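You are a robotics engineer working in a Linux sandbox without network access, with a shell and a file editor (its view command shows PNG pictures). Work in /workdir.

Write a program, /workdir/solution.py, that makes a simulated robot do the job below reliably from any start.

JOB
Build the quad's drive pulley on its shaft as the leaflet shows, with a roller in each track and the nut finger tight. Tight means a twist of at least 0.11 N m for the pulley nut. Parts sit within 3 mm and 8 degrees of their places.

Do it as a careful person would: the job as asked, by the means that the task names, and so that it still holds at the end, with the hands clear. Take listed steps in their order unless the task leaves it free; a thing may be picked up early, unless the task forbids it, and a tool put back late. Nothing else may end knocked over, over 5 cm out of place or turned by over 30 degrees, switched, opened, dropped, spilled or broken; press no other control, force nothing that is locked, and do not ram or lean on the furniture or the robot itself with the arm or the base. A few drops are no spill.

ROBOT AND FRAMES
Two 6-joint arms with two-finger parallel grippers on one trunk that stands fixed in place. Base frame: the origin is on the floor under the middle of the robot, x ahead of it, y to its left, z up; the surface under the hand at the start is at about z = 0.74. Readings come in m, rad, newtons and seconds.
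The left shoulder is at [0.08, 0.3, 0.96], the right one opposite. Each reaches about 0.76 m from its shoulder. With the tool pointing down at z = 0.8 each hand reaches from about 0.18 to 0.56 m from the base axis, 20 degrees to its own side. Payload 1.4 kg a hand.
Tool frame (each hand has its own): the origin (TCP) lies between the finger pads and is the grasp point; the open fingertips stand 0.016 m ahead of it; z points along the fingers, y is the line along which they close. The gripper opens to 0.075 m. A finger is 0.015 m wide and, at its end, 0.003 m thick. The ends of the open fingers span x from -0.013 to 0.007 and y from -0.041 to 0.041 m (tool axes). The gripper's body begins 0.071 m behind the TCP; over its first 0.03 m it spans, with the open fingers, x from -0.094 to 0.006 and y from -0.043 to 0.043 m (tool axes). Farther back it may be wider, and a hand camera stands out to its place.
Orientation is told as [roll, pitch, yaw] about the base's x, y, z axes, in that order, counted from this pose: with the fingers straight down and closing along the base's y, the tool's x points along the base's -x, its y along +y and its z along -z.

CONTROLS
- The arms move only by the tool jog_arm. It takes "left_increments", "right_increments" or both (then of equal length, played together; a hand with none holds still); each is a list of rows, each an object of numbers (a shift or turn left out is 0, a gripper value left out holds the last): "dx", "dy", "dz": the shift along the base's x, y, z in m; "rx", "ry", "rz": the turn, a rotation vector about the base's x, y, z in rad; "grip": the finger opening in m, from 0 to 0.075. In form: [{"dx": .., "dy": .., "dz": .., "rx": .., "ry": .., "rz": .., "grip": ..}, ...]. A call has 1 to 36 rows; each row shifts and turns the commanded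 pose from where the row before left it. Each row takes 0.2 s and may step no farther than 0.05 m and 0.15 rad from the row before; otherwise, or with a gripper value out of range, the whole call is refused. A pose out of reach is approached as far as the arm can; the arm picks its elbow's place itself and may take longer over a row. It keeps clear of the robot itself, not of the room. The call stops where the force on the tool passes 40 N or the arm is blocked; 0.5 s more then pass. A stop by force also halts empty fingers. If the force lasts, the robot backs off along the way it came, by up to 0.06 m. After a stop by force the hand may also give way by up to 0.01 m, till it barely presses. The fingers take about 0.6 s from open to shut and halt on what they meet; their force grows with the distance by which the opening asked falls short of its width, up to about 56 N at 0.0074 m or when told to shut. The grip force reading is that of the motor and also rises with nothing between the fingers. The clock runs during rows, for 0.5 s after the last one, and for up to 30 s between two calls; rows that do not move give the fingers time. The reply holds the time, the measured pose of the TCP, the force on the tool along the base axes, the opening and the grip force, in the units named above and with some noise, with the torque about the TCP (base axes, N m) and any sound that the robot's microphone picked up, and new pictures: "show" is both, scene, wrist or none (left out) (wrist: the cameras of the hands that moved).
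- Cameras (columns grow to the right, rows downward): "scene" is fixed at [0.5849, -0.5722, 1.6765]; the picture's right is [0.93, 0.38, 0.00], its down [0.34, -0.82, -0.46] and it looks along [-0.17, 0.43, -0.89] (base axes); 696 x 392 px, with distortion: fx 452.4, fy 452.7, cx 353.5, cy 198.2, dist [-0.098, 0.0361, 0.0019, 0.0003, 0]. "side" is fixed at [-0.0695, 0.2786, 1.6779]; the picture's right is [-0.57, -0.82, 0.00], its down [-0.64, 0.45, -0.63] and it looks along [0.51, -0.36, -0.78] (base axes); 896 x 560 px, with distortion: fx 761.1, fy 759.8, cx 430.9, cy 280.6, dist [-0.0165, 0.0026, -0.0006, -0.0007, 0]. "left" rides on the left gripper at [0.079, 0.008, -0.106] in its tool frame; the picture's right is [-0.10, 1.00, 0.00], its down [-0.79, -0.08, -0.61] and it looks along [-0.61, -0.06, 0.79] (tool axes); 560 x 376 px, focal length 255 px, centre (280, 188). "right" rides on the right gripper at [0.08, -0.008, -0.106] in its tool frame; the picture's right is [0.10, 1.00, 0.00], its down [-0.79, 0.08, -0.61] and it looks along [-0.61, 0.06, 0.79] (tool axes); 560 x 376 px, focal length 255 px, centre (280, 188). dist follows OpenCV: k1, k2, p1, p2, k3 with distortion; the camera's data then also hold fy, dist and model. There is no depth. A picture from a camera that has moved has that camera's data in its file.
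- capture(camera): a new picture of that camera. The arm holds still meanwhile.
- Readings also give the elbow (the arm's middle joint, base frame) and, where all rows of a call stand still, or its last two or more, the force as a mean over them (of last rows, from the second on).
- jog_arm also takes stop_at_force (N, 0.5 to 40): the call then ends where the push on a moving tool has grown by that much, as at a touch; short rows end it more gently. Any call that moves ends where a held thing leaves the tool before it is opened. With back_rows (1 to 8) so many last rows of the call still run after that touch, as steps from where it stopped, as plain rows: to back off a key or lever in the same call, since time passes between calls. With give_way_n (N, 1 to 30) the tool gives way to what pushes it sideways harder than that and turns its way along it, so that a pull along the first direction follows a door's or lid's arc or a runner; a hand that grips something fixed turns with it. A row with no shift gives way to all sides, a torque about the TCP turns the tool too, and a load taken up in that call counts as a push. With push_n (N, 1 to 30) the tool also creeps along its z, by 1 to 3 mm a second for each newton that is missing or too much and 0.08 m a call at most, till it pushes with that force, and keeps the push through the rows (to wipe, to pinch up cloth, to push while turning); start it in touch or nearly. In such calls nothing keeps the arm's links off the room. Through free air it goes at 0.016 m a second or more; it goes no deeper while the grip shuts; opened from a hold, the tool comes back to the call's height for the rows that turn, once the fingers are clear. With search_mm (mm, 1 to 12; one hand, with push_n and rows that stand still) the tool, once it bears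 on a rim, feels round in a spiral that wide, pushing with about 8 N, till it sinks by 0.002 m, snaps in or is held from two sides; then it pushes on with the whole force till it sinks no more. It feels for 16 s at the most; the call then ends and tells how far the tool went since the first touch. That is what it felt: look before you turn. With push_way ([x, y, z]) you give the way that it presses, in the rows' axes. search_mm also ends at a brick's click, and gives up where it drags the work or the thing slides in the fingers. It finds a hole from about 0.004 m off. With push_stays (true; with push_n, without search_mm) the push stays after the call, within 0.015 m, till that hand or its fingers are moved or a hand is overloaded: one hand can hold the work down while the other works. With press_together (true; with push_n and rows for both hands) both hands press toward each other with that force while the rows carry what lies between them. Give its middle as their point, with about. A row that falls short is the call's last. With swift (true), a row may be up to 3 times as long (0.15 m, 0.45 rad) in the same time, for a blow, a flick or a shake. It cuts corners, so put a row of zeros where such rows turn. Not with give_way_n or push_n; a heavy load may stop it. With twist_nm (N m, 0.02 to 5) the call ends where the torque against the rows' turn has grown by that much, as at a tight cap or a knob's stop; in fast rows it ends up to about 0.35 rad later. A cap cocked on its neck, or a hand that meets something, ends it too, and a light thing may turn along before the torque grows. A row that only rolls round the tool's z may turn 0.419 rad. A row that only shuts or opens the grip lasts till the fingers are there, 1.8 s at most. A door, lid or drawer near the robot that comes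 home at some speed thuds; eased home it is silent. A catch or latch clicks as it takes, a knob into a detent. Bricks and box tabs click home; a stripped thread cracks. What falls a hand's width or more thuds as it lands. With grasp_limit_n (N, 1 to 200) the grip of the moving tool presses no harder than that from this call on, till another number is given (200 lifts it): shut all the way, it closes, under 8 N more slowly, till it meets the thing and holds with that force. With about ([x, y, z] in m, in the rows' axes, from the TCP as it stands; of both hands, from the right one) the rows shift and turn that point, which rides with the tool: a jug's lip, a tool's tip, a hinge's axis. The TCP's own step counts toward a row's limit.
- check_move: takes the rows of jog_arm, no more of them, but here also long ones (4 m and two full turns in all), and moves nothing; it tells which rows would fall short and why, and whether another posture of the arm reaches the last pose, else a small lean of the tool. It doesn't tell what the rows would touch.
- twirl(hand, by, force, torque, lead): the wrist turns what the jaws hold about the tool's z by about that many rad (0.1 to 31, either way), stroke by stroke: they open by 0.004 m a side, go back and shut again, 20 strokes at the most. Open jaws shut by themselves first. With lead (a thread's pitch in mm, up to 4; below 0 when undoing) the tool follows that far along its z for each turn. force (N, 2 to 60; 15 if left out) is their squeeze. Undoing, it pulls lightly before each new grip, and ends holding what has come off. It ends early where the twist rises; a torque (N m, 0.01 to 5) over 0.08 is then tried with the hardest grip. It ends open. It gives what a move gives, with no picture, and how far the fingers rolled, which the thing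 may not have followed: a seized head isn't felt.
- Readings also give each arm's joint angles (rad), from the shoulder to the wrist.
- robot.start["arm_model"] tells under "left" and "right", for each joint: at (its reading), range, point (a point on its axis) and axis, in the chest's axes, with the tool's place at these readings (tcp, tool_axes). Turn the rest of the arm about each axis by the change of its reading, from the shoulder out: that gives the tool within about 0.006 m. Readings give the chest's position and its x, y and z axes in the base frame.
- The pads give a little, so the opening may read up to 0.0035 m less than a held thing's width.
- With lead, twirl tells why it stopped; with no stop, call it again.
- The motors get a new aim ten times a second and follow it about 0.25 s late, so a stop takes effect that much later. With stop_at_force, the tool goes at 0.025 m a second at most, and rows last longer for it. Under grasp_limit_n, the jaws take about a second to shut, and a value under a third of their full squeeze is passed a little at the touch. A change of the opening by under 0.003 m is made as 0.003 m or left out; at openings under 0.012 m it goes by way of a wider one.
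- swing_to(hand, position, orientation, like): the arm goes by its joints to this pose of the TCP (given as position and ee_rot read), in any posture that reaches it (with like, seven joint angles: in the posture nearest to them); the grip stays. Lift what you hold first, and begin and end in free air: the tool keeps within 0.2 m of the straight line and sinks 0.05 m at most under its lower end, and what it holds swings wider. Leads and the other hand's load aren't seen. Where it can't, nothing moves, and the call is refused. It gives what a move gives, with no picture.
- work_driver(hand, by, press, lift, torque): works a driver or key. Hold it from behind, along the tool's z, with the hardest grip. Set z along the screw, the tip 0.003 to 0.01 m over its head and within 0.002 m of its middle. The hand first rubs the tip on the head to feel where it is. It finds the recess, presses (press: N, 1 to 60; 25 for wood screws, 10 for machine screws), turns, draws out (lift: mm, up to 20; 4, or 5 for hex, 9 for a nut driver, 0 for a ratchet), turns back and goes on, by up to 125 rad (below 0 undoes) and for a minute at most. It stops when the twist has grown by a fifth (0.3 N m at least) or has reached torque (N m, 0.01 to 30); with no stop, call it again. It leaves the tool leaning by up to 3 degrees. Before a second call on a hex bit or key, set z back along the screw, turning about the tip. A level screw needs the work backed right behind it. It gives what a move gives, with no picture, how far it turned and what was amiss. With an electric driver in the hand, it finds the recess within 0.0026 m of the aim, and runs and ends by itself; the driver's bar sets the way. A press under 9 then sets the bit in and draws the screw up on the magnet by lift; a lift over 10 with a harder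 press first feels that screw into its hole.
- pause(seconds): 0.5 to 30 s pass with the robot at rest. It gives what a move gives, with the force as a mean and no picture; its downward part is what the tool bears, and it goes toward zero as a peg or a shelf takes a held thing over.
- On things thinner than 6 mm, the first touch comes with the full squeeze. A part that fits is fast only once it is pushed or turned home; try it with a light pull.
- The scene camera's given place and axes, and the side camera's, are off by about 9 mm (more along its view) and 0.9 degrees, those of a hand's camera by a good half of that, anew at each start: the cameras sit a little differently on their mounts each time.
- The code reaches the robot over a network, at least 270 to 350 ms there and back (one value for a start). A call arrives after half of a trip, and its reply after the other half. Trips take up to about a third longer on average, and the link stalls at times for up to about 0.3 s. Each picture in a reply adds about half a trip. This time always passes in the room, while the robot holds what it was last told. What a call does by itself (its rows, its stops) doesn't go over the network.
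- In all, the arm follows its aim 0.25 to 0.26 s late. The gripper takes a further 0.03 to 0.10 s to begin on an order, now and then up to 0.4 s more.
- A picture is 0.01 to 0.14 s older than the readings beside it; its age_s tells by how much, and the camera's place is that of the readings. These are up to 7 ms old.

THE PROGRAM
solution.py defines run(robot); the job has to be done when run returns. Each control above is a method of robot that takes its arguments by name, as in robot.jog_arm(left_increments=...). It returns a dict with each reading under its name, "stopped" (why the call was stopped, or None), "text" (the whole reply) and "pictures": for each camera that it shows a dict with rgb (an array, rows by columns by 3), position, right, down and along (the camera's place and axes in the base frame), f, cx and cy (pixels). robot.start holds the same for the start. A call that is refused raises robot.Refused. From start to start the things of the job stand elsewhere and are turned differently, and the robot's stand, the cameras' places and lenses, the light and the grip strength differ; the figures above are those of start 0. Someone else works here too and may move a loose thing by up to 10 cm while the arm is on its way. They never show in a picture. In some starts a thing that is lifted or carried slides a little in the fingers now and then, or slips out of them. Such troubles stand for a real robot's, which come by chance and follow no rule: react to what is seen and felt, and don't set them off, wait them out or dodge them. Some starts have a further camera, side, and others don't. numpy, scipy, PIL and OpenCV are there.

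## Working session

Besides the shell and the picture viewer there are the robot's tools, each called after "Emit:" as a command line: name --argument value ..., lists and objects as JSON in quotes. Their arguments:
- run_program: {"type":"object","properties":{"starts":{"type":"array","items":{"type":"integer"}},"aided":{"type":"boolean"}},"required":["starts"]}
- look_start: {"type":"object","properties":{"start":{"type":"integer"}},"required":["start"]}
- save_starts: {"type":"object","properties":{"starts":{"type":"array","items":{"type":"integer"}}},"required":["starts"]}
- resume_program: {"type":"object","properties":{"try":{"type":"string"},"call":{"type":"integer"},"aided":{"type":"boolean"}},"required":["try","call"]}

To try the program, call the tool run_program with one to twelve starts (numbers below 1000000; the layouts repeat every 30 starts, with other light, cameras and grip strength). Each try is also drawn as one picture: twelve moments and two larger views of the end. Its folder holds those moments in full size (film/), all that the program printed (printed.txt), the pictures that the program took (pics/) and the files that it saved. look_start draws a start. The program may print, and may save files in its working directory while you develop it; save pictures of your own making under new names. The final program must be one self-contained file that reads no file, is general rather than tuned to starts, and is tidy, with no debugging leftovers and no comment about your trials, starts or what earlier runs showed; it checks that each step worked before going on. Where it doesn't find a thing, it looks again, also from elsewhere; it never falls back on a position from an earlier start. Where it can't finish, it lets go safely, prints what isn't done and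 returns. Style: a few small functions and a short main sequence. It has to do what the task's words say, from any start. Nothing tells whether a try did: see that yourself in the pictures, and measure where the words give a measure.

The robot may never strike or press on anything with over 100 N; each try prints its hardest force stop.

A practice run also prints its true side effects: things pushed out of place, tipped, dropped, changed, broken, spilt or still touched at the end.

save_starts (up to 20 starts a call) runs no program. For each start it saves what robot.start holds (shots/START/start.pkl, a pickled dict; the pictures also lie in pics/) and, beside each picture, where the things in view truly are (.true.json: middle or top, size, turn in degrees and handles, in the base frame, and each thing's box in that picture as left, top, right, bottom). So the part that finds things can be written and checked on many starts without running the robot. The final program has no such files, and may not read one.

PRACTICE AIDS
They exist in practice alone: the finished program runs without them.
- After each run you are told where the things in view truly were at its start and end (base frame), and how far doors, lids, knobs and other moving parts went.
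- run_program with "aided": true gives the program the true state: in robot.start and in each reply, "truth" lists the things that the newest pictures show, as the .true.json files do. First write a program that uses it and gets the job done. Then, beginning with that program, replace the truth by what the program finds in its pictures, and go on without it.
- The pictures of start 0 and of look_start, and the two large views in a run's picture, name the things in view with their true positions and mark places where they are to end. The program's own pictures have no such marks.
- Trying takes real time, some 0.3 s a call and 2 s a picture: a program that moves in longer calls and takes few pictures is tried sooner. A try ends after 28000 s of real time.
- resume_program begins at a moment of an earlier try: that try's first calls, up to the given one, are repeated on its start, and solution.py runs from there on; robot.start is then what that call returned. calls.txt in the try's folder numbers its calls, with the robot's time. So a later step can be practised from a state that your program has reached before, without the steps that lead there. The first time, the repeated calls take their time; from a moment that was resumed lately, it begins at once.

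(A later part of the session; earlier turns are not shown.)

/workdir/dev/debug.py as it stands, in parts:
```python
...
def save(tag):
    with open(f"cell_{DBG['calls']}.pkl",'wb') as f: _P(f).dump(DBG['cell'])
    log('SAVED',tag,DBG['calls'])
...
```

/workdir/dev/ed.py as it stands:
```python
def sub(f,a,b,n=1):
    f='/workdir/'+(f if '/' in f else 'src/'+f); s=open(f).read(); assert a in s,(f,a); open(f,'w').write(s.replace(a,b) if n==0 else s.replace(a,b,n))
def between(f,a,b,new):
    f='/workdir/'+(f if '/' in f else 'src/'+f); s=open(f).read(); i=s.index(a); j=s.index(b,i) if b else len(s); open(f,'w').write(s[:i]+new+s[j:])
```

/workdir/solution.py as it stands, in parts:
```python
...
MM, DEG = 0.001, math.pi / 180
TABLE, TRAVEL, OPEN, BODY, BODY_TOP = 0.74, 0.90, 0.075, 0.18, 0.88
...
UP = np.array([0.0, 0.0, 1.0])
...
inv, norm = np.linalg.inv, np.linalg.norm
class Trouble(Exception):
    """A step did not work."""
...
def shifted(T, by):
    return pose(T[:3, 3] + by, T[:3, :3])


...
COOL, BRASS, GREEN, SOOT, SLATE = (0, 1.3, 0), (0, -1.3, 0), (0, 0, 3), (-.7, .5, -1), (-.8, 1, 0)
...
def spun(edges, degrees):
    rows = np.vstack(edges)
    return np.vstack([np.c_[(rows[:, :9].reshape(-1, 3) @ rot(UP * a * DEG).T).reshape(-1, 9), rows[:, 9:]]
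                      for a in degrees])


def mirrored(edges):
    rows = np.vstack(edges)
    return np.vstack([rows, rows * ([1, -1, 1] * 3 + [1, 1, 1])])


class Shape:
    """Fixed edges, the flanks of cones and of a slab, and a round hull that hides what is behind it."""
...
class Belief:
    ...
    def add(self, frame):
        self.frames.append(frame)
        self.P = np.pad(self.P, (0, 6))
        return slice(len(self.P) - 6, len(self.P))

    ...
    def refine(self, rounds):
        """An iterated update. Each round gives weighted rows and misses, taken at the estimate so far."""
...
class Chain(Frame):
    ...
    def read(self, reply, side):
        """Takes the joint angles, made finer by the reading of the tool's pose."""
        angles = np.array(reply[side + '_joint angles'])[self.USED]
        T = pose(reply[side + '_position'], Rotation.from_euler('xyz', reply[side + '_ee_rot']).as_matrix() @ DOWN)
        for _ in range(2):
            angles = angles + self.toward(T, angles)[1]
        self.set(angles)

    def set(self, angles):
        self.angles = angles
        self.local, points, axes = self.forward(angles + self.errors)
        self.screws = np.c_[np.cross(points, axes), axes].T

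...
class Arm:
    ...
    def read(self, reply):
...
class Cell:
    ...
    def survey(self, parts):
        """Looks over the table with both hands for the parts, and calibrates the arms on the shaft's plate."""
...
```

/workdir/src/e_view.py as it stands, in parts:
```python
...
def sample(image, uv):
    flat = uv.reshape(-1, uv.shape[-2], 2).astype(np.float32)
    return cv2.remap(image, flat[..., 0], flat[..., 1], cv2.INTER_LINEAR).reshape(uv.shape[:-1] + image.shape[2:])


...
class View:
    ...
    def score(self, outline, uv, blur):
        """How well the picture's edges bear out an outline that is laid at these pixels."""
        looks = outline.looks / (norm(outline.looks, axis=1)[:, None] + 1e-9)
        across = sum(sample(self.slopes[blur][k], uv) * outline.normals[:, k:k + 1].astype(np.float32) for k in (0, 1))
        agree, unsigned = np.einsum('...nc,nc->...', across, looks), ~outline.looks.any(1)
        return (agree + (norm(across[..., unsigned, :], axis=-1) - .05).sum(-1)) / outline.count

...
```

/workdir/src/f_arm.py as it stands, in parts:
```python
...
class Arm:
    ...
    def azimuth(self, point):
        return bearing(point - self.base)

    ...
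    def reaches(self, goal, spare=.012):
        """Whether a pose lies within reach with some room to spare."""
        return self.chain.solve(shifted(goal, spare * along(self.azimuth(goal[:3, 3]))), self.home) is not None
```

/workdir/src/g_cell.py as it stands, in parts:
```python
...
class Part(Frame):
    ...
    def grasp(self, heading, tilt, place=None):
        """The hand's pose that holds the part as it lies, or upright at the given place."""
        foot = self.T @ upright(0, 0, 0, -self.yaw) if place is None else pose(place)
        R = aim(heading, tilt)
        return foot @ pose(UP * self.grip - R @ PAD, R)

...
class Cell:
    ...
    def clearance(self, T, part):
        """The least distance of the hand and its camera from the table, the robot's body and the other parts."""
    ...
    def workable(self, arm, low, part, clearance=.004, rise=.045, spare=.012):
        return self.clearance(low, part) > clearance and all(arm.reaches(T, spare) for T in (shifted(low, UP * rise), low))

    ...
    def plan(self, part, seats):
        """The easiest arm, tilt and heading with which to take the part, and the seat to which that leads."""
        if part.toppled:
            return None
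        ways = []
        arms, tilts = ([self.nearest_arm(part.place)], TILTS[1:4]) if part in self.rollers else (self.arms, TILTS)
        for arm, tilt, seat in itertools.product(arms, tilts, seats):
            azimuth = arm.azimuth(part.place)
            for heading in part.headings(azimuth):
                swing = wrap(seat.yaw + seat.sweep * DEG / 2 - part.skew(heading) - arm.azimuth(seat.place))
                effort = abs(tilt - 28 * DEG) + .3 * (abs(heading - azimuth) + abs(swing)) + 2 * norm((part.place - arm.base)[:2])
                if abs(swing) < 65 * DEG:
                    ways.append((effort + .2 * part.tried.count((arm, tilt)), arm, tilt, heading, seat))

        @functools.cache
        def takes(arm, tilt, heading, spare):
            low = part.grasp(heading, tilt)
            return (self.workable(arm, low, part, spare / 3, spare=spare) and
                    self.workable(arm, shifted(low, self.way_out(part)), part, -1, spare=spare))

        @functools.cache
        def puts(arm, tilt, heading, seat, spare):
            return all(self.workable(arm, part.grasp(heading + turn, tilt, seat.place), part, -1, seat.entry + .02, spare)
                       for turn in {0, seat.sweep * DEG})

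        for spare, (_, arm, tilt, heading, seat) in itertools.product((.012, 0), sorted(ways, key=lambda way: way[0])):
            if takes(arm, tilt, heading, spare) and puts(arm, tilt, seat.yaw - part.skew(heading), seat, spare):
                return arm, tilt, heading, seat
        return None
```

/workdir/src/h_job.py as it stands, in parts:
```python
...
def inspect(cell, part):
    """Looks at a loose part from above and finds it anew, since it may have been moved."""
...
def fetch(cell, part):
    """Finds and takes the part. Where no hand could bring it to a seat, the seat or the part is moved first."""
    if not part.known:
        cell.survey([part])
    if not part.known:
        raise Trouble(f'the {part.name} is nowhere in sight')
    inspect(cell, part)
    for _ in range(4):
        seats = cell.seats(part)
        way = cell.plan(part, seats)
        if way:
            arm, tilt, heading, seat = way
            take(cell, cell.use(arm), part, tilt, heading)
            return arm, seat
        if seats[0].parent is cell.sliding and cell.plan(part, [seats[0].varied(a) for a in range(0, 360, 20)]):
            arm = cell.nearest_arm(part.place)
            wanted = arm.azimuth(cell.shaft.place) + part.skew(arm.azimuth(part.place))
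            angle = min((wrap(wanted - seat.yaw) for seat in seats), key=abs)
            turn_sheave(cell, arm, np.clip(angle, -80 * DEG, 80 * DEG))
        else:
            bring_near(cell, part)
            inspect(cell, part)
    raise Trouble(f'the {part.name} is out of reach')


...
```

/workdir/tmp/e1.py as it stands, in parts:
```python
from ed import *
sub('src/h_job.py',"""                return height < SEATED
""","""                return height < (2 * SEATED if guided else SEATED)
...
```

```bash
cd /workdir && cat > tmp/e2.py <<'EOF'
from ed import *
sub('src/h_job.py',"""    if not part.known:
        cell.survey([part])
    if not part.known:
        raise Trouble(f'the {part.name} is nowhere in sight')
    inspect(cell, part)
""","""    for thing in (cell.shaft, part):
        if not thing.known:
            cell.survey([part])
        if not thing.known:
            raise Trouble(f'the {thing.name} is nowhere in sight')
    inspect(cell, part)
""")
EOF
PYTHONPATH=dev python tmp/e2.py; dev/mk final; python - <<'EOF'
import ast,re,collections
s=open('/workdir/solution.py').read(); t=ast.parse(s)
words=collections.Counter(re.findall(r'[A-Za-z_]\w*',s))
defs=set()
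for n in ast.walk(t):
    if isinstance(n,(ast.FunctionDef,ast.ClassDef)): defs.add(n.name)
    if isinstance(n,ast.Name) and isinstance(n.ctx,ast.Store): defs.add(n.id)
    if isinstance(n,ast.Attribute) and isinstance(n.ctx,ast.Store): defs.add(n.attr)
    if isinstance(n,ast.arg): defs.add(n.arg)
print([d for d in defs if words[d]<2])
L=s.split('\n'); print(max(map(len,L)),[(i+1,len(l)) for i,l in enumerate(L) if len(l)>125])
print([m.start() and s[:m.start()].count('\n') for m in re.finditer(r'\n{4,}',s)])
print(sorted([(n.end_lineno-n.lineno+1,n.name) for n in ast.walk(t) if isinstance(n,ast.FunctionDef)])[-8:])
print([l for l in L if '#' in l])
print([ (i,L[i-2:i+1]) for i,l in enumerate(L) if l.startswith('# ---')])
EOF
python -m pyflakes solution.py 2>&1 | head
```

```text
1324 solution.py
['run']
135 [(210, 126), (216, 126), (460, 128), (474, 135), (566, 126), (829, 130), (908, 126), (949, 130)]
[]
[(20, 'hides'), (21, 'lower'), (21, 'stroke'), (21, 'take'), (22, 'turn_sheave'), (24, 'fetch'), (24, 'snap'), (29, 'plan')]
['# ---------------------------------------------------------------- geometry', '# ---------------------------------------------------------------- outline models (mm)', '# How a material differs from what lies beside it: in lightness, coolness and greenness.', "# Mean and spread of a surface's tint, as logarithms of its ratio to the table's.", '# ---------------------------------------------------------------- the filter', 'LEAST_BEND = 28 * DEG  # An elbow that is stretched further is hard to steer.', '# ---------------------------------------------------------------- pictures', '# ---------------------------------------------------------------- arms', '# ---------------------------------------------------------------- the work place', '# ----------------------------------------------------------------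 handling']
[(32, ['', '', '# ---------------------------------------------------------------- geometry']), (95, ['', '', '# ---------------------------------------------------------------- outline models (mm)']), (276, ['', '', '# ---------------------------------------------------------------- the filter']), (433, ['', '', '# ---------------------------------------------------------------- pictures']), (595, ['', '', '# ---------------------------------------------------------------- arms']), (705, ['', '', '# ---------------------------------------------------------------- the work place']), (969, ['', '', '# ---------------------------------------------------------------- handling'])]
python3.13: No module named pyflakes
```

```bash
cd /workdir && grep -nE '^.{121,}$' src/*.py
```

```text
src/c_models.py:41:    return Shape(rings + [spun([mirrored(slide)], (0, 120, 240))], [(44, 0), (44, 3.1), (12.9, 16.9), (12.9, 25), (7.25, 25)],
src/c_models.py:47:                 [(0, -7), (8.6, -7), (8.6, 7), (0, 7)], [(9, -6, 9, 6, COOL)], laid=pose(9 * MM * UP, rot([90 * DEG, 0, 0])))
src/e_view.py:29:        tangent, inward = (np.einsum('nij,nj->ni', self.shifts[..., :3], edges[keep, k:k + 3] @ axes[:3, :3].T) for k in (3, 6))
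src/e_view.py:43:            arm.table_colour = np.median(sample(colours, uv[(abs(uv - self.centre * (1, .4)) < self.centre * (1, .4)).all(1)][::3]), 0)
src/e_view.py:114:        belief.refine([(weight * (outline.shifts @ J).reshape(2 * outline.count, -1), weight * (uv - outline.uv).ravel())])
src/e_view.py:135:            tables = (np.vstack([self.measure(body, blockers[body], width) for body in seen]) for width in (4, 3, 3, 2, 2, 2))
src/e_view.py:147:        scores = [self.score(outline, outline.uv + slides, .7).max() if outline.count > 10 else 0 for outline in outlines]
src/e_view.py:161:            score[shown] *= np.concatenate([sample(likeness, uv[k:k + 30000]) for k in range(0, len(uv), 30000)]).mean(1)
src/f_arm.py:32:        rows = [dict(zip(('dx', 'dy', 'dz', 'rx', 'ry', 'rz'), step.tolist())) for step in [*steps, *np.zeros((rest, 6))]]
src/g_cell.py:8:                       ((-15, 30, -92, 22), (-72, 30, -92, 22), (-10, 32, -40, 17), (-40, 36, -55, 19), (0, 25, 5, 9))]) * MM
src/g_cell.py:77:        return [a for a in azimuth + offsets[abs(offsets) < 100 * DEG] if abs(self.T[:3, 2] @ along(a + 90 * DEG)) < .38]
src/g_cell.py:117:        self.sliding = Part(belief, 'sliding sheave', [sliding_shape()], SLIDING_PATCHES, (55, 38), (33.1, 30.5), 0, 52, 120)
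src/g_cell.py:118:        self.rollers = [Part(belief, 'roller', [roller_shape()], ROLLER_PATCHES, (11, 18), (14, 13.5), 8, 65.8, 180, True)
src/g_cell.py:124:        self.parts = [self.shaft, self.finned, self.sleeve, self.sliding, *self.rollers, self.ramp, self.washer, self.nut]
src/g_cell.py:126:        self.tracks = [Seat(self.sliding, upright(0, 0, 0, a * DEG) @ upright(-.028, 0, .0138), .009) for a in range(30, 360, 60)]
src/g_cell.py:136:            return [Seat(self.sliding, upright(0, 0, part.seat - self.sliding.seat, a * DEG), entry) for a in (0, 120, 240)]
src/g_cell.py:205:        gaps = [centres[:, 2] + 2 * radii * (radii < .01) - TABLE, np.maximum(centres[:, 0] - BODY, centres[:, 2] - BODY_TOP)]
src/g_cell.py:215:        return self.clearance(low, part) > clearance and all(arm.reaches(T, spare) for T in (shifted(low, UP * rise), low))
src/g_cell.py:246:                effort = abs(tilt - 28 * DEG) + .3 * (abs(heading - azimuth) + abs(swing)) + 2 * norm((part.place - arm.base)[:2])
src/g_cell.py:258:            return all(self.workable(arm, part.grasp(heading + turn, tilt, seat.place), part, -1, seat.entry + .02, spare)
```

```bash
cd /workdir && cat > tmp/e3.py <<'EOF'
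from ed import *
sub('c_models.py',"""    return Shape(rings + [spun([mirrored(slide)], (0, 120, 240))], [(44, 0), (44, 3.1), (12.9, 16.9), (12.9, 25), (7.25, 25)],
""","""    hull = [(44, 0), (44, 3.1), (12.9, 16.9), (12.9, 25), (7.25, 25)]
    return Shape(rings + [spun([mirrored(slide)], (0, 120, 240))], hull,
""")
sub('c_models.py',"""[(9, -6, 9, 6, COOL)], laid=""","""[(9, -6, 9, 6, COOL)],
                 laid=""")
sub('e_view.py',"""axes[:3, :3].T) for k in (3, 6))""","""axes[:3, :3].T)
                           for k in (3, 6))""")
sub('e_view.py',"""            arm.table_colour = np.median(sample(colours, uv[(abs(uv - self.centre * (1, .4)) < self.centre * (1, .4)).all(1)][::3]), 0)
""","""            upper = self.centre * (1, .4)
            arm.table_colour = np.median(sample(colours, uv[(abs(uv - upper) < upper).all(1)][::3]), 0)
""")
sub('e_view.py',"""        belief.refine([(weight * (outline.shifts @ J).reshape(2 * outline.count, -1), weight * (uv - outline.uv).ravel())])
""","""        rows = (outline.shifts @ J).reshape(2 * outline.count, -1)
        belief.refine([(weight * rows, weight * (uv - outline.uv).ravel())])
""")
sub('e_view.py',"""for body in seen]) for width in""","""for body in seen])
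                      for width in""")
sub('e_view.py',"""else 0 for outline in outlines]""","""else 0
                  for outline in outlines]""")
sub('e_view.py',"""            score[shown] *= np.concatenate([sample(likeness, uv[k:k + 30000]) for k in range(0, len(uv), 30000)]).mean(1)
""","""            pieces = [sample(likeness, uv[k:k + 30000]) for k in range(0, len(uv), 30000)]
            score[shown] *= np.concatenate(pieces).mean(1)
""")
sub('f_arm.py',"""step.tolist())) for step in""","""step.tolist()))
                for step in""")
sub('g_cell.py',"""(-10, 32, -40, 17), (-40""","""(-10, 32, -40, 17),
                        (-40""")
sub('g_cell.py',"""< 100 * DEG] if abs""","""< 100 * DEG]
                if abs""")
sub('g_cell.py',"""SLIDING_PATCHES, (55, 38), (33.1, 30.5), 0, 52, 120)""","""SLIDING_PATCHES,
                            (55, 38), (33.1, 30.5), 0, 52, 120)""")
sub('g_cell.py',"""ROLLER_PATCHES, (11, 18), (14, 13.5), 8, 65.8, 180, True)
                        for _ in range(6)]""","""ROLLER_PATCHES,
                             (11, 18), (14, 13.5), 8, 65.8, 180, True) for _ in range(6)]""")
sub('g_cell.py',"""*self.rollers, self.ramp, self.washer""","""*self.rollers,
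                      self.ramp, self.washer""")
sub('g_cell.py',""", .009) for a in range(30""",""", .009)
                       for a in range(30""")
sub('g_cell.py',"""entry) for a in (0, 120, 240)]""","""entry)
                    for a in (0, 120, 240)]""")
sub('g_cell.py',"""- TABLE, np.maximum(centres""","""- TABLE,
                np.maximum(centres""")
sub('g_cell.py',"""        return self.clearance(low, part) > clearance and all(arm.reaches(T, spare) for T in (shifted(low, UP * rise), low))
""","""        return (self.clearance(low, part) > clearance and
                all(arm.reaches(T, spare) for T in (shifted(low, UP * rise), low)))
""")
sub('g_cell.py',"""            azimuth = arm.azimuth(part.place)
            for heading""","""            azimuth, distance = arm.azimuth(part.place), norm((part.place - arm.base)[:2])
            for heading""")
sub('g_cell.py',"""+ 2 * norm((part.place - arm.base)[:2])
""","""+ 2 * distance
""")
sub('g_cell.py',"""            return all(self.workable(arm, part.grasp(heading + turn, tilt, seat.place), part, -1, seat.entry + .02, spare)
                       for turn in {0, seat.sweep * DEG})
""","""            poses = (part.grasp(heading + turn, tilt, seat.place) for turn in {0, seat.sweep * DEG})
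            return all(self.workable(arm, T, part, -1, seat.entry + .02, spare) for T in poses)
""")
EOF
PYTHONPATH=dev python tmp/e3.py; dev/mk final; grep -nE '^.{121,}$' solution.py; cp solution.py tmp/final_v1.py
```

```text
1341 solution.py
```

Emit:
run_program --starts '[120,121,122,123,124,125,126,127,128,129,130,131]' --aided false

```text
start 120: the program ran to its end; ended at 1211 s after 755 calls; force stops 0; side effects: none; picture: runs/051_start120/film.png
truly, at the start (base frame, m): finned sheave middle [0.262, -0.067, 0.755], turned 99.0 degrees; pulley sleeve middle [0.431, 0.247, 0.76], turned -31.0 degrees; sliding sheave middle [0.494, 0.05, 0.759], turned 72.0 degrees; roller weight middle [0.405, -0.231, 0.757], turned 0.0 degrees; roller weight middle [0.405, -0.275, 0.757], turned 0.0 degrees; roller weight middle [0.405, -0.319, 0.757], turned 0.0 degrees; roller weight middle [0.449, -0.231, 0.757], turned 0.0 degrees; roller weight middle [0.449, -0.275, 0.757], turned 0.0 degrees; roller weight middle [0.449, -0.319, 0.757], turned 0.0 degrees; ramp plate middle [0.591, -0.316, 0.752], turned 152.0 degrees; pulley washer middle [0.418, -0.397, 0.758], turned -90.0 degrees; pulley nut middle [0.418, -0.453, 0.761], turned -90.0 degrees
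truly, at the end (base frame, m): finned sheave middle [0.448, -0.1, 0.777], turned 51.0 degrees; pulley sleeve middle [0.448, -0.1, 0.812], turned -16.0 degrees; sliding sheave middle [0.448, -0.099, 0.811], turned -38.0 degrees; roller weight middle [0.427, -0.083, 0.815], turned 142.0 degrees; roller weight middle [0.445, -0.125, 0.815], turned -98.0 degrees; roller weight middle [0.423, -0.109, 0.815], turned -158.0 degrees; roller weight middle [0.472, -0.089, 0.815], turned 22.0 degrees; roller weight middle [0.469, -0.116, 0.815], turned -38.0 degrees; roller weight middle [0.452, -0.074, 0.815], turned 82.0 degrees; ramp plate middle [0.448, -0.1, 0.83], turned -158.0 degrees; pulley washer middle [0.447, -0.1, 0.845], turned -44.0 degrees; pulley nut middle [0.448, -0.1, 0.852], turned -30.0 degrees
The pulley is built and its nut is tight.

start 121: the program ran to its end; ended at 1364 s after 870 calls; force stops 0; side effects: none; picture: runs/051_start121/film.png
truly, at the start (base frame, m): finned sheave middle [0.487, 0.387, 0.755], turned 43.0 degrees; pulley sleeve middle [0.387, 0.062, 0.76], turned -26.0 degrees; sliding sheave middle [0.601, 0.017, 0.759], turned -89.0 degrees; roller weight middle [0.455, -0.131, 0.757], turned 0.0 degrees; roller weight middle [0.455, -0.175, 0.757], turned 0.0 degrees; roller weight middle [0.455, -0.219, 0.757], turned 0.0 degrees; roller weight middle [0.499, -0.131, 0.757], turned 0.0 degrees; roller weight middle [0.499, -0.175, 0.757], turned 0.0 degrees; roller weight middle [0.499, -0.219, 0.757], turned 0.0 degrees; ramp plate middle [0.605, -0.347, 0.752], turned -19.0 degrees; pulley washer middle [0.468, -0.297, 0.758], turned -90.0 degrees; pulley nut middle [0.469, -0.353, 0.761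], turned -92.0 degrees
truly, at the end (base frame, m): finned sheave middle [0.498, 0.0, 0.777], turned 5.0 degrees; pulley sleeve middle [0.498, 0.0, 0.812], turned 38.0 degrees; sliding sheave middle [0.498, -0.001, 0.811], turned 144.0 degrees; roller weight middle [0.501, 0.025, 0.815], turned 84.0 degrees; roller weight middle [0.495, -0.027, 0.815], turned 85.0 degrees; roller weight middle [0.477, 0.015, 0.815], turned 144.0 degrees; roller weight middle [0.474, -0.011, 0.815], turned -156.0 degrees; roller weight middle [0.519, -0.016, 0.815], turned -36.0 degrees; roller weight middle [0.522, 0.01, 0.815], turned 24.0 degrees; ramp plate middle [0.498, 0.0, 0.83], turned 24.0 degrees; pulley washer middle [0.498, 0.0, 0.845], turned -61.0 degrees; pulley nut middle [0.498, 0.0, 0.852], turned -31.0 degrees
Starting over, since the finned sheave has been moved.
The pulley is built and its nut is tight.

start 122: the program ran to its end; ended at 1415 s after 840 calls; force stops 0; side effects: none; picture: runs/051_start122/film.png
truly, at the start (base frame, m): finned sheave middle [0.639, -0.136, 0.755], turned -179.0 degrees; pulley sleeve middle [0.497, 0.347, 0.76], turned 107.0 degrees; sliding sheave middle [0.554, 0.189, 0.759], turned 57.0 degrees; roller weight middle [0.455, -0.131, 0.757], turned 0.0 degrees; roller weight middle [0.455, -0.175, 0.757], turned 0.0 degrees; roller weight middle [0.455, -0.219, 0.757], turned 0.0 degrees; roller weight middle [0.499, -0.131, 0.757], turned 0.0 degrees; roller weight middle [0.499, -0.175, 0.757], turned 0.0 degrees; roller weight middle [0.499, -0.219, 0.757], turned 0.0 degrees; ramp plate middle [0.33, 0.007, 0.752], turned 114.0 degrees; pulley washer middle [0.468, -0.297, 0.758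], turned -90.0 degrees; pulley nut middle [0.463, -0.335, 0.757], turned -90.0 degrees
truly, at the end (base frame, m): finned sheave middle [0.498, 0.0, 0.777], turned -167.0 degrees; pulley sleeve middle [0.498, 0.0, 0.812], turned 37.0 degrees; sliding sheave middle [0.498, 0.0, 0.811], turned -178.0 degrees; roller weight middle [0.471, -0.001, 0.815], turned -177.0 degrees; roller weight middle [0.485, -0.024, 0.815], turned -118.0 degrees; roller weight middle [0.484, 0.022, 0.815], turned 122.0 degrees; roller weight middle [0.51, 0.023, 0.815], turned 62.0 degrees; roller weight middle [0.525, 0.002, 0.815], turned 2.0 degrees; roller weight middle [0.512, -0.022, 0.815], turned -58.0 degrees; ramp plate middle [0.498, 0.0, 0.83], turned 62.0 degrees; pulley washer middle [0.498, 0.0, 0.845], turned -60.0 degrees; pulley nut middle [0.498, 0.0, 0.852], turned 30.0 degrees
The pulley is built and its nut is tight.

start 123: the program ran to its end; ended at 1273 s after 739 calls; force stops 0; side effects: none; picture: runs/051_start123/film.png
truly, at the start (base frame, m): finned sheave middle [0.415, 0.244, 0.755], turned -78.0 degrees; pulley sleeve middle [0.528, 0.213, 0.76], turned -10.0 degrees; sliding sheave middle [0.629, 0.261, 0.759], turned 177.0 degrees; roller weight middle [0.455, -0.081, 0.757], turned 0.0 degrees; roller weight middle [0.455, -0.125, 0.757], turned 0.0 degrees; roller weight middle [0.455, -0.169, 0.757], turned 0.0 degrees; roller weight middle [0.499, -0.081, 0.757], turned 0.0 degrees; roller weight middle [0.499, -0.125, 0.757], turned 0.0 degrees; roller weight middle [0.499, -0.169, 0.757], turned 0.0 degrees; ramp plate middle [0.356, -0.016, 0.752], turned 157.0 degrees; pulley washer middle [0.468, -0.247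, 0.758], turned -90.0 degrees; pulley nut middle [0.474, -0.286, 0.757], turned -87.0 degrees
truly, at the end (base frame, m): finned sheave middle [0.498, 0.05, 0.777], turned -101.0 degrees; pulley sleeve middle [0.498, 0.049, 0.812], turned 6.0 degrees; sliding sheave middle [0.498, 0.049, 0.811], turned -11.0 degrees; roller weight middle [0.525, 0.044, 0.815], turned -11.0 degrees; roller weight middle [0.481, 0.029, 0.815], turned -131.0 degrees; roller weight middle [0.472, 0.054, 0.815], turned -9.0 degrees; roller weight middle [0.515, 0.069, 0.815], turned 49.0 degrees; roller weight middle [0.49, 0.073, 0.815], turned 109.0 degrees; roller weight middle [0.507, 0.025, 0.815], turned -71.0 degrees; ramp plate middle [0.498, 0.049, 0.83], turned 109.0 degrees; pulley washer middle [0.499, 0.05, 0.845], turned -4.0 degrees; pulley nut middle [0.498, 0.05, 0.852], turned -75.0 degrees
The pulley is built and its nut is tight.

start 124: the program ran to its end; ended at 1338 s after 747 calls; force stops 0; side effects: none; picture: runs/051_start124/film.png
truly, at the start (base frame, m): finned sheave middle [0.341, 0.144, 0.755], turned 167.0 degrees; pulley sleeve middle [0.58, 0.346, 0.76], turned 115.0 degrees; sliding sheave middle [0.614, 0.235, 0.759], turned -114.0 degrees; roller weight middle [0.455, -0.031, 0.757], turned 0.0 degrees; roller weight middle [0.455, -0.075, 0.757], turned 0.0 degrees; roller weight middle [0.455, -0.119, 0.757], turned 0.0 degrees; roller weight middle [0.499, -0.031, 0.757], turned 0.0 degrees; roller weight middle [0.499, -0.075, 0.757], turned 0.0 degrees; roller weight middle [0.499, -0.119, 0.757], turned 0.0 degrees; ramp plate middle [0.642, -0.013, 0.752], turned -32.0 degrees; pulley washer middle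 [0.468, -0.197, 0.758], turned -90.0 degrees; pulley nut middle [0.468, -0.253, 0.761], turned -90.0 degrees
truly, at the end (base frame, m): finned sheave middle [0.498, 0.1, 0.777], turned 167.0 degrees; pulley sleeve middle [0.498, 0.1, 0.812], turned 60.0 degrees; sliding sheave middle [0.498, 0.1, 0.811], turned -74.0 degrees; roller weight middle [0.505, 0.074, 0.815], turned -74.0 degrees; roller weight middle [0.48, 0.081, 0.815], turned -134.0 degrees; roller weight middle [0.49, 0.125, 0.815], turned 106.0 degrees; roller weight middle [0.522, 0.093, 0.815], turned -14.0 degrees; roller weight middle [0.473, 0.106, 0.815], turned 166.0 degrees; roller weight middle [0.516, 0.119, 0.815], turned 46.0 degrees; ramp plate middle [0.498, 0.1, 0.83], turned -74.0 degrees; pulley washer middle [0.498, 0.1, 0.845], turned -59.0 degrees; pulley nut middle [0.498, 0.1, 0.852], turned -15.0 degrees
The pulley is built and its nut is tight.

start 125: the program ran to its end; ended at 1285 s after 770 calls; force stops 0; side effects: none; picture: runs/051_start125/film.png
truly, at the start (base frame, m): finned sheave middle [0.397, 0.192, 0.755], turned 145.0 degrees; pulley sleeve middle [0.596, 0.209, 0.76], turned -164.0 degrees; sliding sheave middle [0.512, 0.361, 0.759], turned -3.0 degrees; roller weight middle [0.455, -0.131, 0.757], turned 0.0 degrees; roller weight middle [0.455, -0.175, 0.757], turned 0.0 degrees; roller weight middle [0.455, -0.219, 0.757], turned 0.0 degrees; roller weight middle [0.499, -0.131, 0.757], turned 0.0 degrees; roller weight middle [0.499, -0.175, 0.757], turned 0.0 degrees; roller weight middle [0.499, -0.219, 0.757], turned 0.0 degrees; ramp plate middle [0.671, -0.167, 0.752], turned 134.0 degrees; pulley washer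 middle [0.468, -0.297, 0.758], turned -90.0 degrees; pulley nut middle [0.468, -0.353, 0.761], turned -90.0 degrees
truly, at the end (base frame, m): finned sheave middle [0.498, 0.0, 0.777], turned 133.0 degrees; pulley sleeve middle [0.498, 0.0, 0.812], turned -162.0 degrees; sliding sheave middle [0.498, 0.0, 0.811], turned -150.0 degrees; roller weight middle [0.476, -0.012, 0.815], turned -150.0 degrees; roller weight middle [0.498, -0.027, 0.815], turned 90.0 degrees; roller weight middle [0.498, 0.026, 0.815], turned 90.0 degrees; roller weight middle [0.521, 0.014, 0.815], turned 30.0 degrees; roller weight middle [0.52, -0.012, 0.815], turned -30.0 degrees; roller weight middle [0.475, 0.013, 0.815], turned 150.0 degrees; ramp plate middle [0.498, 0.0, 0.83], turned -150.0 degrees; pulley washer middle [0.498, 0.001, 0.845], turned -55.0 degrees; pulley nut middle [0.498, 0.0, 0.852], turned -30.0 degrees
The pulley is built and its nut is tight.

start 126: the program ran to its end; ended at 1164 s after 734 calls; force stops 0; side effects: none; picture: runs/051_start126/film.png
truly, at the start (base frame, m): finned sheave middle [0.399, 0.243, 0.755], turned 167.0 degrees; pulley sleeve middle [0.378, -0.044, 0.76], turned -9.0 degrees; sliding sheave middle [0.662, -0.177, 0.759], turned 86.0 degrees; roller weight middle [0.455, -0.231, 0.757], turned 0.0 degrees; roller weight middle [0.455, -0.275, 0.757], turned 0.0 degrees; roller weight middle [0.455, -0.319, 0.757], turned 0.0 degrees; roller weight middle [0.499, -0.231, 0.757], turned 0.0 degrees; roller weight middle [0.499, -0.275, 0.757], turned 0.0 degrees; roller weight middle [0.499, -0.319, 0.757], turned 0.0 degrees; ramp plate middle [0.346, -0.189, 0.752], turned -160.0 degrees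; pulley washer middle [0.468, -0.397, 0.758], turned -90.0 degrees; pulley nut middle [0.468, -0.452, 0.761], turned -83.0 degrees
truly, at the end (base frame, m): finned sheave middle [0.498, -0.1, 0.777], turned 128.0 degrees; pulley sleeve middle [0.498, -0.1, 0.812], turned -62.0 degrees; sliding sheave middle [0.498, -0.101, 0.811], turned -152.0 degrees; roller weight middle [0.496, -0.126, 0.815], turned -92.0 degrees; roller weight middle [0.499, -0.074, 0.815], turned -92.0 degrees; roller weight middle [0.476, -0.087, 0.815], turned 148.0 degrees; roller weight middle [0.52, -0.088, 0.815], turned 28.0 degrees; roller weight middle [0.519, -0.114, 0.815], turned -32.0 degrees; roller weight middle [0.475, -0.112, 0.815], turned -152.0 degrees; ramp plate middle [0.498, -0.1, 0.83], turned -152.0 degrees; pulley washer middle [0.498, -0.1, 0.845], turned -43.0 degrees; pulley nut middle [0.498, -0.1, 0.852], turned -30.0 degrees
The pulley is built and its nut is tight.

start 127: the program ran to its end; ended at 1241 s after 703 calls; force stops 0; side effects: none; picture: runs/051_start127/film.png
truly, at the start (base frame, m): finned sheave middle [0.433, 0.385, 0.755], turned -130.0 degrees; pulley sleeve middle [0.59, 0.4, 0.76], turned 38.0 degrees; sliding sheave middle [0.51, 0.221, 0.759], turned -111.0 degrees; roller weight middle [0.455, -0.081, 0.757], turned 0.0 degrees; roller weight middle [0.455, -0.125, 0.757], turned 0.0 degrees; roller weight middle [0.455, -0.169, 0.757], turned 0.0 degrees; roller weight middle [0.499, -0.081, 0.757], turned 0.0 degrees; roller weight middle [0.499, -0.125, 0.757], turned 0.0 degrees; roller weight middle [0.499, -0.169, 0.757], turned 0.0 degrees; ramp plate middle [0.616, -0.089, 0.752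], turned 178.0 degrees; pulley washer middle [0.468, -0.247, 0.758], turned -90.0 degrees; pulley nut middle [0.469, -0.304, 0.761], turned -85.0 degrees
truly, at the end (base frame, m): finned sheave middle [0.498, 0.05, 0.777], turned -172.0 degrees; pulley sleeve middle [0.498, 0.05, 0.812], turned -20.0 degrees; sliding sheave middle [0.498, 0.05, 0.811], turned 31.0 degrees; roller weight middle [0.475, 0.062, 0.815], turned -29.0 degrees; roller weight middle [0.475, 0.036, 0.815], turned 30.0 degrees; roller weight middle [0.498, 0.024, 0.815], turned -89.0 degrees; roller weight middle [0.52, 0.063, 0.815], turned 31.0 degrees; roller weight middle [0.498, 0.076, 0.815], turned 91.0 degrees; roller weight middle [0.521, 0.038, 0.815], turned -29.0 degrees; ramp plate middle [0.498, 0.049, 0.83], turned 151.0 degrees; pulley washer middle [0.499, 0.05, 0.845], turned -52.0 degrees; pulley nut middle [0.498, 0.05, 0.852], turned -14.0 degrees
The pulley is built and its nut is tight.

start 128: the program ran to its end; ended at 1364 s after 827 calls; force stops 0; side effects: none; picture: runs/051_start128/film.png
truly, at the start (base frame, m): finned sheave middle [0.332, -0.054, 0.755], turned -121.0 degrees; pulley sleeve middle [0.511, 0.282, 0.76], turned 141.0 degrees; sliding sheave middle [0.607, 0.053, 0.759], turned -176.0 degrees; roller weight middle [0.455, -0.131, 0.757], turned 0.0 degrees; roller weight middle [0.455, -0.175, 0.757], turned 0.0 degrees; roller weight middle [0.455, -0.219, 0.757], turned 0.0 degrees; roller weight middle [0.499, -0.131, 0.757], turned 0.0 degrees; roller weight middle [0.499, -0.175, 0.757], turned 0.0 degrees; roller weight middle [0.499, -0.219, 0.757], turned 0.0 degrees; ramp plate middle [0.631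, -0.215, 0.752], turned 56.0 degrees; pulley washer middle [0.468, -0.297, 0.758], turned -90.0 degrees; pulley nut middle [0.467, -0.352, 0.761], turned -84.0 degrees
truly, at the end (base frame, m): finned sheave middle [0.498, 0.0, 0.777], turned -164.0 degrees; pulley sleeve middle [0.498, 0.0, 0.812], turned 88.0 degrees; sliding sheave middle [0.498, -0.001, 0.811], turned -31.0 degrees; roller weight middle [0.475, 0.013, 0.815], turned -31.0 degrees; roller weight middle [0.475, -0.013, 0.815], turned -151.0 degrees; roller weight middle [0.497, -0.026, 0.815], turned -92.0 degrees; roller weight middle [0.521, 0.012, 0.815], turned 30.0 degrees; roller weight middle [0.498, 0.026, 0.815], turned 89.0 degrees; roller weight middle [0.521, -0.014, 0.815], turned -31.0 degrees; ramp plate middle [0.498, 0.0, 0.83], turned 89.0 degrees; pulley washer middle [0.497, 0.0, 0.845], turned -60.0 degrees; pulley nut middle [0.498, 0.0, 0.852], turned -30.0 degrees
Starting over, since the finned sheave has been moved.
Starting over, since the finned sheave is not in sight.
The pulley is built and its nut is tight.

start 129: the program ran to its end; ended at 1289 s after 770 calls; force stops 0; side effects: none; picture: runs/051_start129/film.png
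truly, at the start (base frame, m): finned sheave middle [0.531, 0.203, 0.755], turned -110.0 degrees; pulley sleeve middle [0.473, 0.388, 0.76], turned 88.0 degrees; sliding sheave middle [0.638, 0.054, 0.759], turned 5.0 degrees; roller weight middle [0.455, -0.131, 0.757], turned 0.0 degrees; roller weight middle [0.455, -0.175, 0.757], turned 0.0 degrees; roller weight middle [0.455, -0.219, 0.757], turned 0.0 degrees; roller weight middle [0.499, -0.131, 0.757], turned 0.0 degrees; roller weight middle [0.499, -0.175, 0.757], turned 0.0 degrees; roller weight middle [0.499, -0.219, 0.757], turned 0.0 degrees; ramp plate middle [0.628, -0.134, 0.752], turned -102.0 degrees; pulley washer middle [0.468, -0.297, 0.758], turned -90.0 degrees; pulley nut middle [0.467, -0.337, 0.757], turned -88.0 degrees
truly, at the end (base frame, m): finned sheave middle [0.498, 0.0, 0.777], turned -127.0 degrees; pulley sleeve middle [0.498, 0.0, 0.812], turned 21.0 degrees; sliding sheave middle [0.498, 0.0, 0.811], turned 99.0 degrees; roller weight middle [0.521, -0.01, 0.815], turned -21.0 degrees; roller weight middle [0.478, -0.017, 0.815], turned -141.0 degrees; roller weight middle [0.473, 0.009, 0.815], turned 159.0 degrees; roller weight middle [0.494, 0.025, 0.815], turned 99.0 degrees; roller weight middle [0.501, -0.026, 0.815], turned -81.0 degrees; roller weight middle [0.518, 0.015, 0.815], turned 40.0 degrees; ramp plate middle [0.498, 0.0, 0.83], turned -141.0 degrees; pulley washer middle [0.498, 0.001, 0.845], turned -13.0 degrees; pulley nut middle [0.498, 0.0, 0.852], turned -89.0 degrees
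The pulley is built and its nut is tight.

start 130: the program ran to its end; ended at 1243 s after 737 calls; force stops 0; side effects: none; picture: runs/051_start130/film.png
truly, at the start (base frame, m): finned sheave middle [0.632, 0.023, 0.755], turned -5.0 degrees; pulley sleeve middle [0.304, 0.275, 0.76], turned 99.0 degrees; sliding sheave middle [0.544, 0.31, 0.759], turned 171.0 degrees; roller weight middle [0.455, -0.131, 0.757], turned 0.0 degrees; roller weight middle [0.455, -0.175, 0.757], turned 0.0 degrees; roller weight middle [0.455, -0.219, 0.757], turned 0.0 degrees; roller weight middle [0.499, -0.131, 0.757], turned 0.0 degrees; roller weight middle [0.499, -0.175, 0.757], turned 0.0 degrees; roller weight middle [0.499, -0.219, 0.757], turned 0.0 degrees; ramp plate middle [0.653, -0.269, 0.752], turned -130.0 degrees; pulley washer middle [0.468, -0.297, 0.758], turned -90.0 degrees; pulley nut middle [0.47, -0.353, 0.761], turned -91.0 degrees
truly, at the end (base frame, m): finned sheave middle [0.498, 0.0, 0.777], turned -9.0 degrees; pulley sleeve middle [0.498, 0.0, 0.812], turned 167.0 degrees; sliding sheave middle [0.498, 0.0, 0.811], turned 40.0 degrees; roller weight middle [0.503, -0.025, 0.815], turned 100.0 degrees; roller weight middle [0.518, 0.017, 0.815], turned 40.0 degrees; roller weight middle [0.478, -0.017, 0.815], turned -138.0 degrees; roller weight middle [0.523, -0.008, 0.815], turned -20.0 degrees; roller weight middle [0.474, 0.01, 0.815], turned 161.0 degrees; roller weight middle [0.494, 0.026, 0.815], turned 100.0 degrees; ramp plate middle [0.498, 0.0, 0.83], turned -80.0 degrees; pulley washer middle [0.497, 0.0, 0.845], turned -58.0 degrees; pulley nut middle [0.498, 0.0, 0.852], turned -30.0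 degrees
The pulley is built and its nut is tight.

start 131: the program ran to its end; ended at 1201 s after 713 calls; force stops 0; side effects: none; picture: runs/051_start131/film.png
truly, at the start (base frame, m): finned sheave middle [0.393, 0.219, 0.755], turned 93.0 degrees; pulley sleeve middle [0.49, 0.296, 0.76], turned -160.0 degrees; sliding sheave middle [0.327, 0.037, 0.759], turned -145.0 degrees; roller weight middle [0.455, -0.081, 0.757], turned 0.0 degrees; roller weight middle [0.455, -0.125, 0.757], turned 0.0 degrees; roller weight middle [0.455, -0.169, 0.757], turned 0.0 degrees; roller weight middle [0.499, -0.081, 0.757], turned 0.0 degrees; roller weight middle [0.499, -0.125, 0.757], turned 0.0 degrees; roller weight middle [0.499, -0.169, 0.757], turned 0.0 degrees; ramp plate middle [0.674, -0.087, 0.752], turned -18.0 degrees; pulley washer middle [0.468, -0.247, 0.758], turned -90.0 degrees; pulley nut middle [0.468, -0.303, 0.761], turned -90.0 degrees
truly, at the end (base frame, m): finned sheave middle [0.498, 0.05, 0.777], turned 78.0 degrees; pulley sleeve middle [0.498, 0.05, 0.812], turned 135.0 degrees; sliding sheave middle [0.498, 0.05, 0.811], turned -18.0 degrees; roller weight middle [0.517, 0.068, 0.815], turned 42.0 degrees; roller weight middle [0.478, 0.032, 0.815], turned 42.0 degrees; roller weight middle [0.474, 0.058, 0.815], turned 162.0 degrees; roller weight middle [0.492, 0.076, 0.815], turned 102.0 degrees; roller weight middle [0.523, 0.042, 0.815], turned -18.0 degrees; roller weight middle [0.503, 0.025, 0.815], turned -78.0 degrees; ramp plate middle [0.498, 0.051, 0.83], turned -17.0 degrees; pulley washer middle [0.497, 0.05, 0.845], turned -53.0 degrees; pulley nut middle [0.498, 0.05, 0.852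], turned -15.0 degrees
The pulley is built and its nut is tight.
```

```bash
cd /workdir && cmp solution.py tmp/final_v1.py && tail -n 14 runs/051_start120/calls.txt | cut -c1-260; cat runs/051_start120/printed.txt; ls runs/051_start120 | head; ls runs/051_start120/film | head -20
```

```text
742 1192.9 s jog_arm
743 1194.3 s jog_arm
744 1195.3 s jog_arm
745 1196.5 s jog_arm
746 1197.5 s jog_arm
747 1198.5 s jog_arm
748 1199.6 s jog_arm
749 1201.2 s jog_arm
750 1202.5 s jog_arm
751 1203.9 s jog_arm
752 1205.2 s jog_arm
753 1206.4 s jog_arm
754 1209.2 s jog_arm
755 1210.5 s jog_arm
The pulley is built and its nut is tight.
calls.txt
film
film.png
pics
printed.txt
solution.py
00_0s.png
01_51s.png
02_84s.png
03_134s.png
04_211s.png
05_291s.png
06_443s.png
07_574s.png
08_710s.png
09_874s.png
10_1021s.png
11_1211s.png
```

```bash
cd /workdir && for s in 92 93 99 100 102; do echo $s; grep 'stroke' runs/048_start$s/log.txt | grep -E 'rz-' | tail -n 4 | sed -E 's/d\[[^]]*\]//; s/lag\[[^ ]* [^ ]* [^ ]* [^ ]* [^ ]* /lag_rz[/' | cut -c1-200; done
python - <<'EOF'
from PIL import Image
W=Image.new('RGB',(4*400,3*300))
for k,s in enumerate(range(120,132)):
    im=Image.open(f'/workdir/runs/051_start{s}/film.png').crop((120,640,600,1000)).resize((400,300)); W.paste(im,(k%4*400,k//4*300))
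W.save('/workdir/tmp/ends.png')
EOF
```

```text
92
861 1377s l tighten/stroke rz-61 lag_rz[0.6] Fz-0 Tz0.08 g17.9/52 
866 1388s l tighten/stroke rz-59 lag_rz[1.0] Fz-0 Tz0.11 g17.9/52 
872 1403s l tighten/stroke rz-61 lag_rz[0.0] Fz1 Tz-0.12 g17.9/52 stopped in row 16 (left hand): the torque grew by the amount asked; the commanded pose is now the measured one
878 1413s l tighten/stroke rz-65 lag_rz[-0.0] Fz-1 Tz-0.07 g17.9/52 stopped in row 3 (left hand): the torque grew by the amount asked; the commanded pose is now the measured one
93
710 1186s l tighten/stroke rz-121 lag_rz[1.1] Fz0 Tz0.02 g17.9/59 
716 1203s l tighten/stroke rz-121 lag_rz[0.3] Fz-1 Tz0.09 g17.9/59 
722 1221s l tighten/stroke rz-120 lag_rz[0.0] Fz2 Tz-0.02 g18.1/59 stopped in row 27 (left hand): the torque grew by the amount asked; the commanded pose is now the measured one
728 1231s l tighten/stroke rz-89 lag_rz[0.0] Fz-1 Tz-0.06 g17.9/59 stopped in row 3 (left hand): the torque grew by the amount asked; the commanded pose is now the measured one
99
748 1266s r tighten/stroke rz-121 lag_rz[0.9] Fz1 Tz0.14 g17.8/59 
754 1284s r tighten/stroke rz-121 lag_rz[0.7] Fz-0 Tz0.12 g17.8/59 
760 1303s r tighten/stroke rz-121 lag_rz[0.0] Fz1 Tz-0.04 g17.8/59 stopped in row 28 (right hand): the torque grew by the amount asked; the commanded pose is now the measured one
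768 1314s r tighten/stroke rz-85 lag_rz[0.0] Fz-1 Tz-0.03 g18.0/59 stopped in row 2 (right hand): the torque grew by the amount asked; the commanded pose is now the measured one
100
699 1238s l tighten/stroke rz-120 lag_rz[0.0] Fz-2 Tz0.06 g18.0/58 
707 1257s l tighten/stroke rz-119 lag_rz[0.1] Fz0 Tz0.12 g18.0/58 
714 1277s l tighten/stroke rz-119 lag_rz[0.0] Fz1 Tz-0.03 g18.0/58 stopped in row 25 (left hand): the torque grew by the amount asked; the commanded pose is now the measured one
721 1288s l tighten/stroke rz-95 lag_rz[0.0] Fz-1 Tz0.01 g18.0/58 stopped in row 3 (left hand): the torque grew by the amount asked; the commanded pose is now the measured one
102
735 1260s l tighten/stroke rz-120 lag_rz[0.8] Fz0 Tz0.09 g17.9/52 
741 1277s l tighten/stroke rz-121 lag_rz[0.8] Fz-0 Tz0.13 g17.9/53 
747 1294s l tighten/stroke rz-121 lag_rz[-0.0] Fz0 Tz0.02 g17.9/53 stopped in row 22 (left hand): the torque grew by the amount asked; the commanded pose is now the measured one
753 1304s l tighten/stroke rz-106 lag_rz[-0.0] Fz-2 Tz0.00 g17.9/53 stopped in row 3 (left hand): the torque grew by the amount asked; the commanded pose is now the measured one
```

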